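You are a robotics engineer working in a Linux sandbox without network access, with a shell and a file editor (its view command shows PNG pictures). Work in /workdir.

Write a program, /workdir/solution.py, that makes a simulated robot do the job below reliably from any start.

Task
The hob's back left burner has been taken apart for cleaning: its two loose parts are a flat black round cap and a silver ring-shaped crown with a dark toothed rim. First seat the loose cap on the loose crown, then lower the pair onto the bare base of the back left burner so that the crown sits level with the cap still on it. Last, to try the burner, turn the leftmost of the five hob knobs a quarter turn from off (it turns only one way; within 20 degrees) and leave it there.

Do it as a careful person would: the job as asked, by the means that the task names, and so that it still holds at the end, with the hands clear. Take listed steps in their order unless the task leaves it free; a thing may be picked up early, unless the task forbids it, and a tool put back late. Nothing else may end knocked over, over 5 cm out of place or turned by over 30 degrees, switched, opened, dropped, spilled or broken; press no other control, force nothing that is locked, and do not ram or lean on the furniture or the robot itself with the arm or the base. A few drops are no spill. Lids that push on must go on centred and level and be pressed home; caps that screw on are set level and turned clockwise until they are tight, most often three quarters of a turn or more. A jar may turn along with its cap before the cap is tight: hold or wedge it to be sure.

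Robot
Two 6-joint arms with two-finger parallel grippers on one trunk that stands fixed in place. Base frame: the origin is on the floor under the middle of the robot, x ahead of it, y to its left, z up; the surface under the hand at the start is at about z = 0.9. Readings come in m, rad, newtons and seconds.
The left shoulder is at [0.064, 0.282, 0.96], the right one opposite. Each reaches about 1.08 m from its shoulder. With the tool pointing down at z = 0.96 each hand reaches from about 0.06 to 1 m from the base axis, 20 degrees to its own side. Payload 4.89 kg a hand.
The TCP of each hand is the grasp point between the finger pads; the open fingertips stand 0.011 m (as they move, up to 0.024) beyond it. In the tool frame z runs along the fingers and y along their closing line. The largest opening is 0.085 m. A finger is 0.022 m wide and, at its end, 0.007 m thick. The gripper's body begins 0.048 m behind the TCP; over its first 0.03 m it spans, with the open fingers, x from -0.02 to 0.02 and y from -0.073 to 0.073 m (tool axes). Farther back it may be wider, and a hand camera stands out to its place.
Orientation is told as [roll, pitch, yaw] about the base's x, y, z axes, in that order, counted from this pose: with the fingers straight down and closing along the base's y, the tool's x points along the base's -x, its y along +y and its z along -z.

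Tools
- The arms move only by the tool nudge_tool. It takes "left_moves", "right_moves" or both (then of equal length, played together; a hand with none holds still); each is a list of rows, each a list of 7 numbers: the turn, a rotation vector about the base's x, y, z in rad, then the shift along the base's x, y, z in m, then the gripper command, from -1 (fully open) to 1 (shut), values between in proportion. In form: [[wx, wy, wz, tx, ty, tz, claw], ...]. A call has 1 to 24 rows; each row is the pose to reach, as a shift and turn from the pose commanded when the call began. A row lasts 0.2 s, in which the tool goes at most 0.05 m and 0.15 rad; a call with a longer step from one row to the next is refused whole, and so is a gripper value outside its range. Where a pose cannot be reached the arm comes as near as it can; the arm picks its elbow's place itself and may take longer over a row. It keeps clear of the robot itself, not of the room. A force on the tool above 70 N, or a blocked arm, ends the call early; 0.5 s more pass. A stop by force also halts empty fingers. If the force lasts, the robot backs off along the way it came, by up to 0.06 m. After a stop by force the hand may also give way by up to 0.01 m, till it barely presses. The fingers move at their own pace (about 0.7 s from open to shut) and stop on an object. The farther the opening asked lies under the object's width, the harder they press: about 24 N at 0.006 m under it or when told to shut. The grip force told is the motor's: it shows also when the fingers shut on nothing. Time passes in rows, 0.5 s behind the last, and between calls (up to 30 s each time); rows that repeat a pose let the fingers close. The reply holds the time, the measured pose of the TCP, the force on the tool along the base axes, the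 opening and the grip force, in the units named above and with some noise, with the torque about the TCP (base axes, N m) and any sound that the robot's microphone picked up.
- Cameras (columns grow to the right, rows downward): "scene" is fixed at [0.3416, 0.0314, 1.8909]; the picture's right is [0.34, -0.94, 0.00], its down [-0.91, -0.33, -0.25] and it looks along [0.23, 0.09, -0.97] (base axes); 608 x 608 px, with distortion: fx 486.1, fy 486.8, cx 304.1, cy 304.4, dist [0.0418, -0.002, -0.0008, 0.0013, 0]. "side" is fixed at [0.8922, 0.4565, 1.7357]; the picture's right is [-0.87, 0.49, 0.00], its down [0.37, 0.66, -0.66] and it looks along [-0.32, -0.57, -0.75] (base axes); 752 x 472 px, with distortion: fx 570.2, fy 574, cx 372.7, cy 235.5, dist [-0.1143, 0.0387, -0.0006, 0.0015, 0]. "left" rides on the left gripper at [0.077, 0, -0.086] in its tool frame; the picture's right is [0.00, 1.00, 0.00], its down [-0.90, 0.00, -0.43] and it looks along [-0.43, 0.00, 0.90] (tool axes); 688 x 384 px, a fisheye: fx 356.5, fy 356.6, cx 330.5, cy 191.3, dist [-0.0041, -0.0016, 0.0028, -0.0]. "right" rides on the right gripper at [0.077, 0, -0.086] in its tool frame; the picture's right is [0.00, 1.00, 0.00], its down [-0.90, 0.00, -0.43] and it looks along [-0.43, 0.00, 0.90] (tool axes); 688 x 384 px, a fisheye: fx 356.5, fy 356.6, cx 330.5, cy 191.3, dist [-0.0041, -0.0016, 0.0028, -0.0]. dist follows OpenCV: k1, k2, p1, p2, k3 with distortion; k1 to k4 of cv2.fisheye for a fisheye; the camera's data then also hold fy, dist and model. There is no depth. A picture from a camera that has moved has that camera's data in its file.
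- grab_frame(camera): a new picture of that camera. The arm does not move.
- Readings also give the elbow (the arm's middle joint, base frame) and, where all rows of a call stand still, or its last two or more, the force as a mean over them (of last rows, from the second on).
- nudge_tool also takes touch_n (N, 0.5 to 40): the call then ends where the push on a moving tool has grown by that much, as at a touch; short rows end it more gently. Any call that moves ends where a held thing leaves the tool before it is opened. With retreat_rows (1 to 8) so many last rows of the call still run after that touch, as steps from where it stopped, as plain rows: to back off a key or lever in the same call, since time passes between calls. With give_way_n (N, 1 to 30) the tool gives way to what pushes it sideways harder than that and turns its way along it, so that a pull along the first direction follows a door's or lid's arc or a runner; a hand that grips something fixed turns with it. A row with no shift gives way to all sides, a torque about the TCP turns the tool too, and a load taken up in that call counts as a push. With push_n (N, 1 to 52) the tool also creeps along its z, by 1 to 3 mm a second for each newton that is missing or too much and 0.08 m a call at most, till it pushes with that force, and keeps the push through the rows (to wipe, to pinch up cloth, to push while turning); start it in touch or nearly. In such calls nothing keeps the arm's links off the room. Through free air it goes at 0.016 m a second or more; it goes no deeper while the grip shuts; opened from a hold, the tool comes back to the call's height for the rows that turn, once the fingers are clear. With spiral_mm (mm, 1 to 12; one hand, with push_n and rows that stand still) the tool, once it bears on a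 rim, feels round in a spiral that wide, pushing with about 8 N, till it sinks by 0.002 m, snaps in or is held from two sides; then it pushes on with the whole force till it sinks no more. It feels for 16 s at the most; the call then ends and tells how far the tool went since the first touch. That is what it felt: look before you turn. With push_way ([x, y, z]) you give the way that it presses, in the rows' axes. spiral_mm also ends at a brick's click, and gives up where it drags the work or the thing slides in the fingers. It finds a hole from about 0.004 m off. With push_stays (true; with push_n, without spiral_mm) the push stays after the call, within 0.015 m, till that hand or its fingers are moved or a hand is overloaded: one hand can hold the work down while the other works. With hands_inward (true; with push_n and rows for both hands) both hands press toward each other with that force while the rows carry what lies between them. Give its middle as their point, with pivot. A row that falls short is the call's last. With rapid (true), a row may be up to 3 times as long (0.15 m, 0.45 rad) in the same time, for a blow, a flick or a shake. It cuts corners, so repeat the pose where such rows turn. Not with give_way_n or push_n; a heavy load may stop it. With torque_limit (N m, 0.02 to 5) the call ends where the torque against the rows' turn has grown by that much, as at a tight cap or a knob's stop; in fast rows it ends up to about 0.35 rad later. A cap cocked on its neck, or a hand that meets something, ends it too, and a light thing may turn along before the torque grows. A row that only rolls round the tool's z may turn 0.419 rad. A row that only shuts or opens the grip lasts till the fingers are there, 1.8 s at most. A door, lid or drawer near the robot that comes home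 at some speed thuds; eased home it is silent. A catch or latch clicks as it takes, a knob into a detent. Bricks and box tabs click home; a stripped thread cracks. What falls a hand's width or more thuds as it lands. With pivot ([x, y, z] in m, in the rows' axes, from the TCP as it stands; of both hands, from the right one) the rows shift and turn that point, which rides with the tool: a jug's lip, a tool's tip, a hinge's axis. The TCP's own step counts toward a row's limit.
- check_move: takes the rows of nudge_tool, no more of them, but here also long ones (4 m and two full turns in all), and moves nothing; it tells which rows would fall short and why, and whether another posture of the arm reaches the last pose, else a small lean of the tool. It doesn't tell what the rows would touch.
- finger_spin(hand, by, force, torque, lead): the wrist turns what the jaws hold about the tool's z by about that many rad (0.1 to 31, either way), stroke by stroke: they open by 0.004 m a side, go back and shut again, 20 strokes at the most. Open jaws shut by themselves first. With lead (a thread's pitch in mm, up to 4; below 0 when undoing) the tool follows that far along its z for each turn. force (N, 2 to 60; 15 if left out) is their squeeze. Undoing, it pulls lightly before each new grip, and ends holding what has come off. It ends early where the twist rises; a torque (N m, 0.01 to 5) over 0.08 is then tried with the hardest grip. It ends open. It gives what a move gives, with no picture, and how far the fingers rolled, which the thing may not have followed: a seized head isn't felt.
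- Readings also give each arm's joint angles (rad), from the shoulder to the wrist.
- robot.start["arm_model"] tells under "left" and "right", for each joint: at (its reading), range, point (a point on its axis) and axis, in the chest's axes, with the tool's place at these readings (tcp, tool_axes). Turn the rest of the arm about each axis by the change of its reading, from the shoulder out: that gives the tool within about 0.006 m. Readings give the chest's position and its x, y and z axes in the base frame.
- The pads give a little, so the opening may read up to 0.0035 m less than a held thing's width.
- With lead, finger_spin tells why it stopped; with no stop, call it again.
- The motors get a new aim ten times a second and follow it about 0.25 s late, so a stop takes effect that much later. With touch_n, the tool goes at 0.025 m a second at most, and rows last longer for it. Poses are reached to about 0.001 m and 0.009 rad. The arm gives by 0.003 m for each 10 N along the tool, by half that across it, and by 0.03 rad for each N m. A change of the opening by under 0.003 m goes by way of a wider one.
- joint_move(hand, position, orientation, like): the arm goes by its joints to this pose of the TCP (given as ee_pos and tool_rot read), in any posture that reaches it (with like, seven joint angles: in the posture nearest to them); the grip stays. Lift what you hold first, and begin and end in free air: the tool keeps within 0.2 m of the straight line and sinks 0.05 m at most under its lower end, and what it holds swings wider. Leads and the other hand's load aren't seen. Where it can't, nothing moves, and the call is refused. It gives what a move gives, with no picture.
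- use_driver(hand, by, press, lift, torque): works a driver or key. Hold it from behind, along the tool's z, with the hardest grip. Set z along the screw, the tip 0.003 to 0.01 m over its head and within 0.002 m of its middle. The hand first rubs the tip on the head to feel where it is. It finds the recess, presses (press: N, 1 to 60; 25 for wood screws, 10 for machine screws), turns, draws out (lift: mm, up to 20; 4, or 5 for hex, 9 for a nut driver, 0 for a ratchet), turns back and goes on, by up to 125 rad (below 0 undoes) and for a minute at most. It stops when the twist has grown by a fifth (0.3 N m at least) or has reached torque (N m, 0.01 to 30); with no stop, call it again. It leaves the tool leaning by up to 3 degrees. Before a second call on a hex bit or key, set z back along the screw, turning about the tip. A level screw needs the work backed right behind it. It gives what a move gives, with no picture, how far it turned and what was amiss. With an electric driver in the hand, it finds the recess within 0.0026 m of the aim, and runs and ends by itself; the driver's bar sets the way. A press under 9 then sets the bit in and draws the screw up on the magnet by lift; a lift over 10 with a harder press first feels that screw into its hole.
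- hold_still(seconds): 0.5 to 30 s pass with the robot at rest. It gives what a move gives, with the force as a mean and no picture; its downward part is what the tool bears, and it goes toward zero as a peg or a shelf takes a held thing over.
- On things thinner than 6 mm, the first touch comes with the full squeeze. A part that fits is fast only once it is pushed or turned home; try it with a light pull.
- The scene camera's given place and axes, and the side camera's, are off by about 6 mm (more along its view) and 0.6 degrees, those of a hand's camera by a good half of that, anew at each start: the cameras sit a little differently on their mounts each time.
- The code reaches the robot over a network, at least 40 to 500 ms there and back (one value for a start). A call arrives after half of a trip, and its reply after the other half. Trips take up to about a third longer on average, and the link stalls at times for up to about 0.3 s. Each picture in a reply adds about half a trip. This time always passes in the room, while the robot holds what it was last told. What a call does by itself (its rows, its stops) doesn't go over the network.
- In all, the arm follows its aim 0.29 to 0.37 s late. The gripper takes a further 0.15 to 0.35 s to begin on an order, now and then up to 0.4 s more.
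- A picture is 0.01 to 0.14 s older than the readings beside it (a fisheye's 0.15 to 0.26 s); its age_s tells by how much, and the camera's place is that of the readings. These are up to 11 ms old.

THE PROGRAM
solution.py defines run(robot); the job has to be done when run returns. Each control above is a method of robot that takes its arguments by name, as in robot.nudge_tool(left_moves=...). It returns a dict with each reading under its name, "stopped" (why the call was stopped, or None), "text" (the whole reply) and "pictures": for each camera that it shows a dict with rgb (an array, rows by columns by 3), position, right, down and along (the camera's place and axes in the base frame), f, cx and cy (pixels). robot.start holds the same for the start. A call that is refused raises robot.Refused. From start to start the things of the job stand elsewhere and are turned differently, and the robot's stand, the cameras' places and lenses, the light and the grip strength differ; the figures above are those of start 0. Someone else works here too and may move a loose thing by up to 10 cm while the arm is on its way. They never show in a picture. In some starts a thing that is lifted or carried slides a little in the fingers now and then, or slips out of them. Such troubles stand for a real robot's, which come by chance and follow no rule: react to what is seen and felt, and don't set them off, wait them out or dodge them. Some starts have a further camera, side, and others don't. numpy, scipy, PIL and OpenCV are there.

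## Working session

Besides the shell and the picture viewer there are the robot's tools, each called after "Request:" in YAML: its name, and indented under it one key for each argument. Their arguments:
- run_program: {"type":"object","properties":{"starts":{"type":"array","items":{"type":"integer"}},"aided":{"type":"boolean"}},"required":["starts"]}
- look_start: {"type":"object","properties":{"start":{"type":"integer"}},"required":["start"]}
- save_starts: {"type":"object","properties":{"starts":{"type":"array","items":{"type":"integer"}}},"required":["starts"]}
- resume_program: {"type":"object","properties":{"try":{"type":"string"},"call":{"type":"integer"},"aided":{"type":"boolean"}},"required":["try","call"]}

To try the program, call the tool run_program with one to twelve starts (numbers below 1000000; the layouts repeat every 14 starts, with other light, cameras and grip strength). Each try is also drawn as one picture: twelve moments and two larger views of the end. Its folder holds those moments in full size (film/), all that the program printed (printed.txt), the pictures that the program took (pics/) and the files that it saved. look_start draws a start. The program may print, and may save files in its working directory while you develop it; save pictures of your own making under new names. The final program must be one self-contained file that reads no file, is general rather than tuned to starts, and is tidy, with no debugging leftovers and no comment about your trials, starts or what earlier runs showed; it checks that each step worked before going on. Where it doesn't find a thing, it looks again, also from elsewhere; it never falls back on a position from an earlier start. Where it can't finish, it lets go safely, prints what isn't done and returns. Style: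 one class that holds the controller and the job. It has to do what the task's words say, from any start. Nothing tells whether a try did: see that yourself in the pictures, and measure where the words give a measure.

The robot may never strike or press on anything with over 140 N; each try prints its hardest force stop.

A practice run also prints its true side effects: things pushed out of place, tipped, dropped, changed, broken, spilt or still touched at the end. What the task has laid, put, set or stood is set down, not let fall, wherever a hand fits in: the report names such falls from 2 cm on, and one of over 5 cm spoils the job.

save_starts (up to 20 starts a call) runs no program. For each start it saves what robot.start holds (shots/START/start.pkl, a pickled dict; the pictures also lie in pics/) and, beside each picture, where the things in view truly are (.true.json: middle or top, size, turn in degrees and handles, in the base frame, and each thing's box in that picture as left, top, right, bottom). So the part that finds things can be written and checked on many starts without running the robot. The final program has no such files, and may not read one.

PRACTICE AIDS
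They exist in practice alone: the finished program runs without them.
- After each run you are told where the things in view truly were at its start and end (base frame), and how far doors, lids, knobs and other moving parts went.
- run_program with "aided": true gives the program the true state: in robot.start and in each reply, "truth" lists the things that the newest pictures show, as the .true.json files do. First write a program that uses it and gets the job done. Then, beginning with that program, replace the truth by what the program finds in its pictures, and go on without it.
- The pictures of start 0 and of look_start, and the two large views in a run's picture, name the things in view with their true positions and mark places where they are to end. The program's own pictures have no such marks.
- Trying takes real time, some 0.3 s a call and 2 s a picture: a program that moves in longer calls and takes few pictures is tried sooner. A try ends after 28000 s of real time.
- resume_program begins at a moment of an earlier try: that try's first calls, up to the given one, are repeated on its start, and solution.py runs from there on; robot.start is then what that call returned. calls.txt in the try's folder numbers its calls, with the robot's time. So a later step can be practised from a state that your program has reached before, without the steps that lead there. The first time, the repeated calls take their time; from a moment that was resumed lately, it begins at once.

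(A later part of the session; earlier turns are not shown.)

```bash
cd /workdir; for r in 12 16; do echo == $r; awk '/> seat_pair/{f=1} f' runs/013_start$r/log.txt | grep -E "FORCE found|^  #.*op 0.0[67]|STOP|< pick_up|> (put_down|release|set_aside|seat_cap)" | sed 's/  */ /g; s/ 0\./ ./g; s/the force on the tool changed by as much as was asked.*/touch/; s/goal \[\([^ ]* \)\{6\}/hd /;s/; the comm.*//' | cut -c1-170 | head -48; done
```

```text
== 12
 #175 t272.2 hd -0.0248] err [ .7 -0. -0. ] op .0788 gf 39.6 F [0.0, .5, 1.1] 
 #177 t275.3 hd -0.0248] err [0.8 .3 .3] op .0788 gf 39.5 F [0.0, .3, -1.1] 
< pick_up True [-0.0061 -0.0002 -0.0199 .4802 -0.0035 .8771]
 #178 t277.2 hd -0.0229] err [-0.2 .8 1.5] op .0788 gf 39.6 F [-0.2, -0.9, -1.8] 
 #179 t278.9 hd -0.0229] err [ .4 -0.2 .8] op .0788 gf 40.1 F [-0.5, -0.2, -1.4] 
 #181 t283.3 hd -0.0229] err [ .2 -0.1 .2] op .0663 gf .1 F [0.2, -0.6, -0.5] 
> release #181
 FORCE found PAIR .5688 .1711 .9074 t(-0.8 -0.0) // cap .568 .171 .9200 tilt 0 yaw -111.0 | crown .568 .172 .9068 tilt 0 yaw -87.0
 #193 t304.6 hd -0.0175] err [-0.7 .4 3.4] op .0765 gf 34.9 F [-1.9, 1.0, 5.8] 
< pick_up False
 FORCE found PAIR .5706 .1715 .9074 t(1.0 .2) // cap .570 .172 .9200 tilt 0 yaw -110.0 | crown .570 .171 .9068 tilt 0 yaw -84.0
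 #205 t328.0 hd -0.3477] err [-0.2 -0.9 .7] op .0768 gf 36.9 F [-0.8, .3, 2.9] 
< pick_up False
 FORCE found CAP .5698 .1701 .9202 t(0.2 -1.4) // cap .569 .171 .9200 tilt 0 yaw -112.0 | crown .571 .171 .9068 tilt 0 yaw -86.0
 #218 t352.8 hd .2894] err [-0.3 -0.3 -0.4] op .0753 gf 39.8 F [0.1, -0.9, .0] 
 #220 t354.8 hd .2894] err [ .5 1.3 -1.1] op .0753 gf 39.6 F [-0.4, -0.3, -2.1] 
< pick_up True [ .0003 -0.0003 -0.0164 .0038 -0.0006 1. ]
> set_aside #220
 #221 t356.7 hd -0.0248] err [ .6 .3 -0.9] op .0753 gf 39.5 F [-0.4, -0.3, -0.7] 
 #222 t360.4 hd -0.0248] err [0.3 .1 1. ] op .0662 gf .0 F [-0.2, -0.2, -0.1] STOP stopped in row 13 (left hand): the held thing left the tool
> release #222
 FORCE found CAP .4702 .0228 .8999 t(0.0 .0) // cap .470 .023 .9000 tilt 0 yaw -130.0 | crown .571 .171 .9068 tilt 0 yaw -86.0
 #250 t404.7 hd -0.0248] err [-0.1 .5 .2] op .0782 gf 39.8 F [0.3, .1, 1.3] 
 #252 t407.1 hd -0.0248] err [ .2 -0.7 .6] op .0782 gf 39.6 F [0.3, -0.3, .0] 
< pick_up True [ .0001 -0.0002 -0.0171 -0.0018 .0005 1. ]
> set_aside #252
 #253 t408.8 hd -0.0248] err [-1.1 -0.5 -0.5] op .0782 gf 39.8 F [-0.5, -0.8, -1.2] 
 #254 t410.7 hd -0.0248] err [ .4 .2 -0.1] op .0782 gf 39.4 F [0.2, -0.1, .1] 
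> put_down #254
 #255 t415.2 hd -0.0248] err [0.2 .2 4.5] op .0782 gf 39.8 F [0.1, -0.8, .7] STOP stopped in row 19 (left hand): touch
> release #255
 FORCE found CAP .4706 .0227 .8999 t(0.0 .0) // cap .470 .023 .9000 tilt 0 yaw -130.0 | crown .450 .150 .8998 tilt 0 yaw -86.0
> seat_cap #273
 #280 t453.5 hd -0.0248] err [ .3 -0.2 1. ] op .0748 gf 39.8 F [0.4, -1.1, .7] 
 #282 t457.4 hd -0.0248] err [ .5 -0.1 -0.2] op .0748 gf 39.6 F [0.2, .6, -1.0] 
< pick_up True [ .0001 -0.0008 -0.0182 -0. .002 1. ]
 #283 t458.9 hd -0.0248] err [ . -0.6 -0.8] op .0748 gf 39.1 F [-1.0, -0.1, -0.8] 
 #285 t462.8 hd -0.0249] err [-0.1 -0.4 .4] op .0748 gf 39.0 F [-0.7, -0.9, -1.1] 
 #287 t464.6 hd -0.0249] err [-0.1 -0.3 . ] op .0748 gf 39.6 F [0.3, .1, -0.8] 
 #288 t466.1 hd -0.0249] err [-0.1 -0.4 .8] op .0748 gf 39.3 F [0.7, .0, -1.6] 
 #289 t470.6 hd -0.0249] err [ .7 -0.3 3.3] op .0748 gf 39.7 F [0.2, -0.3, .9] STOP stopped in row 18 (left hand): touch
> release #289
 FORCE found PAIR .4506 .1503 .8999 t(0.0 .0) // cap .449 .151 .9130 tilt 0 yaw -129.0 | crown .450 .150 .8998 tilt 0 yaw -86.0
 #301 t494.1 hd -0.0248] err [-0.5 -0.1 .5] op .0783 gf 39.8 F [-0.4, -0.8, .8] 
 #303 t496.6 hd -0.0248] err [-0.4 -0.2 .9] op .0783 gf .7 F [-0.2, -0.6, -0.3] 
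< pick_up True [-0.0051 -0.0003 -0.0211 .4768 .0035 .879 ]
 #304 t497.7 hd -0.0268] err [-69.5 -22.9 -0. ] op .0665 gf .1 F [-0.7, -0.4, .3] STOP stopped in row 2 (left hand): the held thing left the tool
> release #304
== 16
 #135 t195.2 hd -0.0062] err [0.1 .7 1.1] op .0786 gf 36.6 F [0.8, .0, 1.0] 
 #137 t198.1 hd -0.0062] err [-0.9 .1 -0.6] op .0786 gf 36.7 F [-0.4, .0, -0.8] 
< pick_up True [-0.0073 .0003 -0.0209 .4821 . .8761]
 #138 t199.8 hd -0.0062] err [-0.8 .6 .2] op .0786 gf 37.1 F [0.5, -0.4, -2.1] 
 #139 t202.8 hd -0.0062] err [ .1 -1.5 -0.5] op .0786 gf 37.3 F [-0.1, -0.3, -1.5] 
 #141 t206.8 hd -0.0062] err [ .1 -1.2 -0.5] op .0664 gf .1 F [0.1, -0.1, .5] 
> release #141
 FORCE found PAIR .7024 .1677 .9066 t(3.2 -0.2) // cap .702 .167 .9190 tilt 2 yaw -68.0 | crown .702 .167 .9058 tilt 2 yaw -89.0
 #153 t226.8 hd .2785] err [0.1 .3 .1] op .075 gf 29.5 F [-0.6, -0.1, .4] 
< pick_up False
 FORCE found PAIR .7028 .1683 .9065 t(2.4 -0.3) // cap .702 .167 .9190 tilt 2 yaw -68.0 | crown .702 .168 .9058 tilt 2 yaw -90.0
 #165 t246.1 hd .2873] err [ .1 -0.2 -0.4] op .0751 gf 30.2 F [-0.6, -0.3, .8] 
< pick_up False
 FORCE found PAIR .7026 .1682 .9068 t(2.5 -0.2) // cap .702 .167 .9190 tilt 2 yaw -68.0 | crown .702 .168 .9058 tilt 2 yaw -90.0
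 #177 t265.3 hd -0.654 ] err [-0.5 .8 .3] op .0789 gf 36.6 F [-1.0, .3, .6] 
 #179 t267.1 hd -0.654 ] err [ .9 -0.1 -0.2] op .0789 gf 36.9 F [0.4, .3, -0.9] 
< pick_up True [-0.0064 .0005 -0.0202 .4779 -0.0017 .8784]
 #180 t269.9 hd -0.0052] err [-0.3 -0.3 -0. ] op .0789 gf 37.1 F [0.4, -0.3, -2.2] 
 #181 t272.0 hd -0.0052] err [ . -0.8 -0.4] op .0789 gf 36.6 F [-0.3, .3, -0.6] 
 #182 t273.1 hd -0.0052] err [ .6 .2 -1.4] op .0789 gf 37.2 F [-0.4, 1.1, -1.8] 
 #184 t277.0 hd -0.0052] err [ .4 .2 -1. ] op .0663 gf .1 F [0.0, -0.3, -0.2] 
> release #184
 FORCE found PAIR .8396 .0768 .9113 t(0.1 -11.4) // cap .835 .076 .9240 tilt 12 yaw -33.0 | crown .838 .076 .9108 tilt 12 yaw -54.0
 #196 t297.4 hd -0.0071] err [-0.5 .1 .2] op .0788 gf 36.4 F [0.9, -0.1, .9] 
 #198 t299.9 hd -0.0071] err [-0.2 -0.2 -0.5] op .0788 gf 36.9 F [0.2, -0.4, -1.3] 
< pick_up True [-0.0032 .0003 -0.0199 .2972 -0.0013 .9548]
 #199 t301.4 hd -0.0058] err [ .7 .2 -0.1] op .0788 gf 37.1 F [0.3, -0.5, -1.8] 
 #200 t302.9 hd -0.0058] err [-0.4 . .3] op .0788 gf 36.6 F [0.1, -0.1, -1.8] 
> put_down #200
 #201 t306.8 hd -0.0058] err [ .2 . 10.2] op .0788 gf 37.2 F [-0.5, -0.9, .4] STOP stopped in row 17 (left hand): touch
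> release #201
 FORCE found PAIR .7946 .1172 .9051 t(-0.2 .6) // cap .794 .117 .9180 tilt 0 yaw -32.0 | crown .795 .117 .9048 tilt 0 yaw -53.0
 #213 t324.9 hd -0.0047] err [ .3 .2 -0. ] op .0788 gf 36.6 F [1.0, .6, .1] 
 #215 t327.1 hd -0.0047] err [-0.2 .3 -1. ] op .0665 gf .0 F [0.8, .2, -0.6] 
> release #215
< pick_up False
 FORCE found PAIR .7933 .1174 .9050 t(-0.5 .5) // cap .792 .117 .9180 tilt 0 yaw -31.0 | crown .793 .117 .9048 tilt 0 yaw -52.0
 #227 t346.4 hd -0.0014] err [-0.4 -0. .2] op .079 gf 37.0 F [-0.1, .7, .7] 
 #229 t348.7 hd -0.0014] err [ .5 .2 -1. ] op .079 gf 36.9 F [0.8, -0.5, -1.1] 
< pick_up True [-0.006 -0.0001 -0.0203 .4808 .001 .8768]
 #230 t350.2 hd -0.0067] err [0.9 .3 .9] op .079 gf 36.6 F [-0.5, .3, -1.7] 
 #231 t351.8 hd -0.0067] err [-0.1 .1 -0.6] op .079 gf 37.0 F [-0.3, -0.6, -2.0] 
 #233 t355.6 hd -0.0067] err [-0.1 .1 -0.5] op .0664 gf .0 F [-0.1, .5, -0.5] 
> release #233
 FORCE found CAP .8465 .0760 .9247 t(-0.1 -16.1) // cap .845 .076 .9250 tilt 15 yaw -30.0 | crown .849 .075 .9118 tilt 15 yaw -54.0
 #255 t385.4 hd -0.006 ] err [0.2 .3 .1] op .0756 gf 30.4 F [0.4, -0.2, .9] 
 #257 t388.0 hd -0.006 ] err [ . .3 -0.4] op .0756 gf 30.3 F [-0.1, .4, -0.6] 
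< pick_up True [-0. .0006 -0.0171 -0.0007 -0.0014 1. ]
```

```bash
cd /workdir && wc main.py && sed -n 1,330p main.py
```

```text
  882  4927 41553 main.py
"""Put the hob's back left burner together again and turn its knob a quarter turn.

The left hand does the work and measures with its own camera. All the parts are round, so each
is found as a pattern of rings in a plan view and then measured by fitting circles to its edges.

A part's pose is [x, y, z, rx, ry]: the middle of its underside and its tilt (a rotation vector).
The hand's pose is [x, y, z, roll, pitch, yaw]. Lengths are in metres and angles in radians.
"""
import contextlib
import itertools

import cv2
import numpy as np
from scipy.ndimage import gaussian_filter1d, map_coordinates, maximum_filter
from scipy.optimize import least_squares
from scipy.spatial.transform import Rotation

STEPS = ("seat the cap on the crown", "seat the pair on the base", "turn the knob")

UP = np.array([0.0, 0.0, 1.0])
OPEN = 0.085
FINGER_HALF_WIDTH = 0.011
TOUCH_N = 4.0
FULL_LEAN = 0.5         # with this lean the hand reaches the back of the hob

CAP_RADIUS = 0.0374
CAP_RISE = 0.0133       # the seated cap's underside over the crown's
BASE_RISE = 0.017       # the burner base's top over the worktop
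KNOB_TOP = 0.035        # the top of a knob's bar over the worktop
CARRY_HEIGHT = 0.033    # a carried part's underside over the worktop

# A shape is made of outlines. An outline is (sign, circles): the hull of its circles, darker
# inside than outside for sign 1. A circle is (radius, height).
CAP = ((1, ((CAP_RADIUS, 0.0031), (CAP_RADIUS, 0.0065))),)
CROWN_RIM = ((1, ((0.0387, 0.0148),)),)
CROWN = CROWN_RIM + ((1, ((0.0157, 0.0092),)),)
PAIR = ((1, ((0.0387, 0.0148), (CAP_RADIUS, 0.0065 + CAP_RISE))),)
BASE = ((-1, ((0.0147, 0.0), (0.0147, 0.0047))),)
KNOB = ((1, ((0.0153, 0.0087), (0.0153, 0.0149))),)

# The least and the most opening of a good grip. A pair has to be held by the crown, not by its cap.
OPENINGS = {CAP: (0.072, 0.0785), CROWN: (0.072, 0.082), PAIR: (0.077, 0.082)}

# Ring patterns: (height over the thing's pose, pairs of a darker and a lighter radius).
RINGS = {
    "cap": (0.0065, [(0.033, 0.043)]),
    "crown": (0.013, [(0.034, 0.044), (0.034, 0.021)]),
    "base": (0.002, [(0.026, 0.008), (0.026, 0.050)]),
    "knob": (0.015, [(0.011, 0.024)]),
}

# How far a fit may be expected to move each of a pose's five numbers.
FREE = np.array([0.006, 0.006, 0.006, 0.1, 0.1])
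LEVEL = np.array([0.006, 0.006, 0.006, 1e-5, 1e-5])
SIDEWAYS = np.array([0.006, 0.006, 1e-6, 1e-5, 1e-5])
# The same for the camera's error: its shift, its turn, and the edges' bias in pixels.
LENS_SPREAD = np.array([0.004, 0.004, 0.004, 0.007, 0.007, 0.007, 0.3])


# ---------------------------------------------------------------- geometry

def attitude(heading, lean=0.0):
    """The hand's turn from straight down; with a lean its fingers point forward."""
    return Rotation.from_euler("xyz", [0.0, -lean, heading])


def turn_of(hand):
    return Rotation.from_euler("xyz", hand[..., 3:])


def hand_pose(point, turn, heading):
    """A pose of the hand, with its yaw counted near that heading."""
    roll, pitch, yaw = turn.as_euler("xyz")
    return np.r_[point, roll, pitch, heading + wrapped(yaw - heading)]


def raised(pose, height):
    return np.r_[pose[:2], pose[2] + height, pose[3:]]


def ahead(heading):
    return np.array([np.cos(heading), np.sin(heading), 0.0])


def wrapped(angle):
    return (angle + np.pi) % (2 * np.pi) - np.pi


def level_pose(place, z):
    return np.array([place[0], place[1], z, 0.0, 0.0])


def tilt_of(pose):
    return Rotation.from_rotvec(np.concatenate([pose[..., 3:], 0 * pose[..., :1]], -1))


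def pose_from(point, normal):
    angle = np.arctan2(np.hypot(*normal[:2]), normal[2])
    return np.r_[point, np.array([-normal[1], normal[0]]) / np.sinc(angle / np.pi)]


def apart(a, b):
    return float(np.hypot(a[0] - b[0], a[1] - b[1]))


def finger_reach(opening):
    """How far the fingertips stand beyond the TCP: they swing out on links as they shut."""
    return np.sqrt(0.0571 ** 2 - (opening / 2 - 0.0049) ** 2) - 0.032


def rests_on(part, seat):
    """Whether a part lies as it does when it has sunk into a seat of that pose."""
    return (apart(part, seat) < 0.0025 and abs(part[2] - seat[2]) < 0.0014
            and np.linalg.norm(part[3:] - seat[3:]) < 0.04)


def cap_seat(crown):
    return np.r_[crown[:3] + tilt_of(crown).apply(CAP_RISE * UP), crown[3:]]


# ---------------------------------------------------------------- the hand's camera

def camera_pose(view, lens):
    """The camera's place and axes (as rows), corrected for how it sits on its mount."""
    axes = np.array([view["right"], view["down"], view["along"]], float)
    return view["position"] + lens[:3] @ axes, Rotation.from_rotvec(lens[3:6]).as_matrix() @ axes


def project(view, lens, points):
    eye, axes = camera_pose(view, lens)
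    x, y, z = np.moveaxis((points - eye) @ axes.T, -1, 0)
    r = np.hypot(x, y) + 1e-12
    t = np.arctan2(r, z)
    scale = t * np.polyval([*view["dist"][3::-1], 1], t * t) / r
    return np.stack([view["cx"] + view["f"] * x * scale, view["cy"] + view["fy"] * y * scale], -1)


def rays_through(view, pixels):
    """Unit rays in the camera's axes."""
    xy = (pixels - [view["cx"], view["cy"]]) / [view["f"], view["fy"]]
    r = np.linalg.norm(xy, axis=1) + 1e-12
    t = r
    for _ in range(5):
        t = r / np.polyval([*view["dist"][3::-1], 1], t * t)
    return np.c_[xy * (np.sin(t) / r)[:, None], np.cos(t)]


def in_sight(view, lens, points):
    """Which points lie in the picture, and neither behind the fingers nor under a held cap."""
    pixels = project(view, lens, points)
    rows, columns = view["gray"].shape
    seen = np.all((pixels > 4) & (pixels < [columns - 5, rows - 5]), -1)
    eye = camera_pose(view, lens)[0]
    if "cap" in view:
        share = (view["cap"][2] + 0.003 - eye[2]) / (points[..., 2:] - eye[2])
        seen &= np.linalg.norm((eye + share * (points - eye) - view["cap"][:3])[..., :2], axis=-1) > CAP_RADIUS + 0.004
    to_hand = turn_of(view["hand"]).as_matrix()
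    ray, eye = (points - eye) @ to_hand, (eye - view["hand"][:3]) @ to_hand
    forward = np.maximum(ray[..., 0], 1e-6)
    for x in (-FINGER_HALF_WIDTH - 0.002, 0.0, FINGER_HALF_WIDTH + 0.002):
        share = (x - eye[0]) / forward
        y, z = eye[1] + share * ray[..., 1], eye[2] + share * ray[..., 2]
        seen &= ~((share < 1.15) & (abs(y) > view["opening"] / 2 - 0.003)
                  & (z > -finger_reach(view["opening"]) - 0.003))
    return seen


def brightness(view, pixels):
    return map_coordinates(view["gray"], [pixels[..., 1], pixels[..., 0]], order=1, mode="nearest")


# ---------------------------------------------------------------- finding and measuring

def ring_peaks(view, lens, kind, level, middle, reach, cell=0.002):
    """The places on a level, within reach of middle, that look like that kind of thing.

    Each is (score, x, y, level), the best first.
    """
    height, pairs = RINGS[kind]
    margin = int(max(map(max, pairs)) / cell) + 1
    size = 2 * int(reach / cell) + 1
    steps = (np.arange(size + 2 * margin) - size // 2 - margin) * cell
    x, y = np.meshgrid(middle[0] + steps, middle[1] + steps, indexing="ij")
    points = np.stack([x, y, np.full_like(x, level + height)], -1)
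    plan = cv2.GaussianBlur(np.log(brightness(view, project(view, lens, points))), (0, 0), 0.7)
    plan[~in_sight(view, lens, points)] = np.nan

    def ring(radius):
        angles = np.arange(24) * np.pi / 12
        corners = margin + np.rint(radius / cell * np.c_[np.cos(angles), np.sin(angles)]).astype(int)
        return np.array([plan[i:i + size, j:j + size] for i, j in corners])

    def contrast(dark, light):
        return np.nan_to_num(np.clip(ring(light) - ring(dark), -0.5, 0.5)).mean(0) / 0.5

    score = np.min([contrast(*pair) for pair in pairs], 0)
    if kind == "cap":
        rim = ring(0.030)
        for radius in (0.006, 0.020):
            score -= np.nan_to_num(np.minimum(abs(ring(radius) - rim), 0.8), nan=0.3).mean(0) / 2
    smooth = cv2.GaussianBlur(score, (0, 0), 1.2)
    peaks = np.argwhere((smooth == maximum_filter(smooth, int(0.03 / cell))) & (score > 0.3))
    found = [(score[i, j], x[margin + i, margin + j], y[margin + i, margin + j], level) for i, j in peaks]
    return sorted(found, reverse=True)


def knob_row(peaks):
    """Five evenly spaced knobs among the peaks, leftmost first, or None."""
    if len(peaks) < 5:
        return None
    scores, places = np.array(peaks)[:40, 0], np.array(peaks)[:40, 1:3]
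    best, best_score = None, 0.0
    for first in places:
        for last in places:
            step = (last - first) / 4
            if not 0.05 < np.linalg.norm(step) < 0.085 or -step[1] < abs(step[0]):
                continue
            gaps = np.linalg.norm(first + np.arange(5)[:, None, None] * step - places, axis=2)
            nearest = gaps.argmin(1)
            score = scores[nearest].sum() + 2 * scores[nearest].min()
            if gaps.min(1).max() < 0.008 and score > best_score:
                best, best_score = places[nearest], score
    return best if best_score > 3.5 else None


def outline_points(view, lens, pose, circles, count):
    """Where an outline should show: pixel, outward normal, pixels per metre, circle, 3-D point.

    pose may hold many guesses, one to a row.
    """
    angles = np.arange(count) * 2 * np.pi / count
    spokes = np.c_[np.cos(angles), np.sin(angles), np.zeros(count)]
    axes = tilt_of(pose).as_matrix().swapaxes(-1, -2)
    layers = []
    for radius, height in circles:
        point = pose[..., None, :3] + (radius * spokes + height * UP) @ axes
        pixel = project(view, lens, point)
        tangent = np.roll(pixel, 1, -2) - np.roll(pixel, -1, -2)
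        normal = tangent[..., ::-1] * [1, -1] / np.linalg.norm(tangent, axis=-1, keepdims=True)
        scale = ((project(view, lens, point + 1e-4 * spokes @ axes) - pixel) * normal).sum(-1, keepdims=True) / 1e-4
        layers.append(np.concatenate([pixel, normal * np.sign(scale), abs(scale), point], -1))
    layers = np.array(layers)
    outermost = (layers[..., :2] * layers[0, ..., 2:4]).sum(-1).argmax(0)
    hull = np.take_along_axis(layers, outermost[None, ..., None], 0)[0]
    return hull[..., :2], hull[..., 2:4], hull[..., 4], outermost, hull[..., 5:]


def outline_contrast(views, lens, shape, guesses, width):
    """For each of many poses, the mean step in brightness across its outlines.

    The cap may lie before something darker, so for it any step away from its own shade counts.
    """
    steps = []
    for view, (sign, circles) in itertools.product(views, shape):
        pixel, normal, _, _, point = outline_points(view, lens, guesses, circles, 32)
        outside, inside = (np.log(brightness(view, pixel + way * width * normal)) for way in (1, -1))
        if shape is CAP:
            face = (pixel + pixel.mean(-2, keepdims=True)) / 2
            shade = np.log(np.median(brightness(view, face), -1, keepdims=True))
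            step = np.minimum(abs(outside - shade), 0.6) - np.minimum(abs(inside - shade), 0.6)
        else:
            step = np.clip(sign * (outside - inside), -0.6, 0.6)
        steps.append(step * in_sight(view, lens, point))
    return np.mean(steps, (0, 2))


def rough_pose(views, lens, shape, pose, spread, seed):
    """Close in, from coarse to fine, on the pose whose outlines have the most contrast."""
    random = np.random.default_rng(seed)
    guesses = pose + spread * random.standard_normal((1500, 5))
    for width in (10, 7, 5, 4, 3, 2):
        best = guesses[np.argsort(-outline_contrast(views, lens, shape, guesses, width))[:36]]
        middle = best.mean(0)
        guesses = middle + random.standard_normal((500, 36)) @ (best - middle) / 4.5
    return best[0]


def trace_edge(view, lens, pose, outline, span):
    """The edge nearest to an outline, searched span pixels to each side."""
    sign, circles = outline
    pixel, normal, scale, circle, point = outline_points(view, lens, pose, circles, 90)
    offsets = np.arange(-span - 2, span + 2.1, 0.25)
    lines = pixel[:, None] + offsets[:, None] * normal[:, None]
    along = normal[:, None, ::-1] * [1, -1]
    profile = np.mean([brightness(view, lines + k * along) for k in (-1, 0, 1)], 0)
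    slope = sign * gaussian_filter1d(profile, 2.5, order=1)
    strength = slope / gaussian_filter1d(profile, 6)
    crest = slope == maximum_filter(slope, (1, 3))
    index = (strength * crest)[:, 8:-8].argmax(1) + 8
    row = np.arange(len(index))
    before, at, after = (slope[row, index + k] for k in (-1, 0, 1))
    offset = offsets[index] + 0.25 * np.clip(0.5 * (before - after) / (before - 2 * at + after - 1e-12), -1, 1)
    expected = in_sight(view, lens, point)
    keep = expected & crest[row, index] & (strength[row, index] > 0.015)
    return {"view": view, "sign": sign, "expected": expected.sum(), "scale": scale[keep],
            "circle": np.array(circles)[circle[keep]],
            "rays": rays_through(view, (pixel + offset[:, None] * normal)[keep])}


def edge_errors(edge, lens, pose):
    """How far, in pixels, each traced point lies outside its circle."""
    eye, axes = camera_pose(edge["view"], lens)
    radius, height = edge["circle"].T
    normal = tilt_of(pose).apply(UP)
    centre = pose[:3] + height[:, None] * normal - eye
    rays = edge["rays"] @ axes
    hit = rays * (centre @ normal / (rays @ normal))[:, None]
    return (np.linalg.norm(hit - centre, axis=1) - radius) * edge["scale"] - edge["sign"] * lens[6]


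def fit_shape(views, lens, shape, guess, spread, spans, lens_spread=()):
    """Fit a shape's pose, and with lens_spread also the camera's error, to the edges in some views.

    Returns both, and the share of the outline that was found in place in the worst view.
    """
    first = np.r_[guess, lens]
    spread = np.r_[spread, lens_spread]

    def unpack(x):
        return np.split(first + np.pad(x * spread, (0, len(first) - len(x))), [5])

    x = np.zeros(len(spread))
    for span in spans:
        pose, lens = unpack(x)
        edges = [trace_edge(view, lens, pose, outline, span) for view in views for outline in shape]
        width = max(0.5, span / 5)

        def residuals(x):
            pose, lens = unpack(x)
            gaps = np.concatenate([edge_errors(edge, lens, pose) for edge in edges]) / width
```

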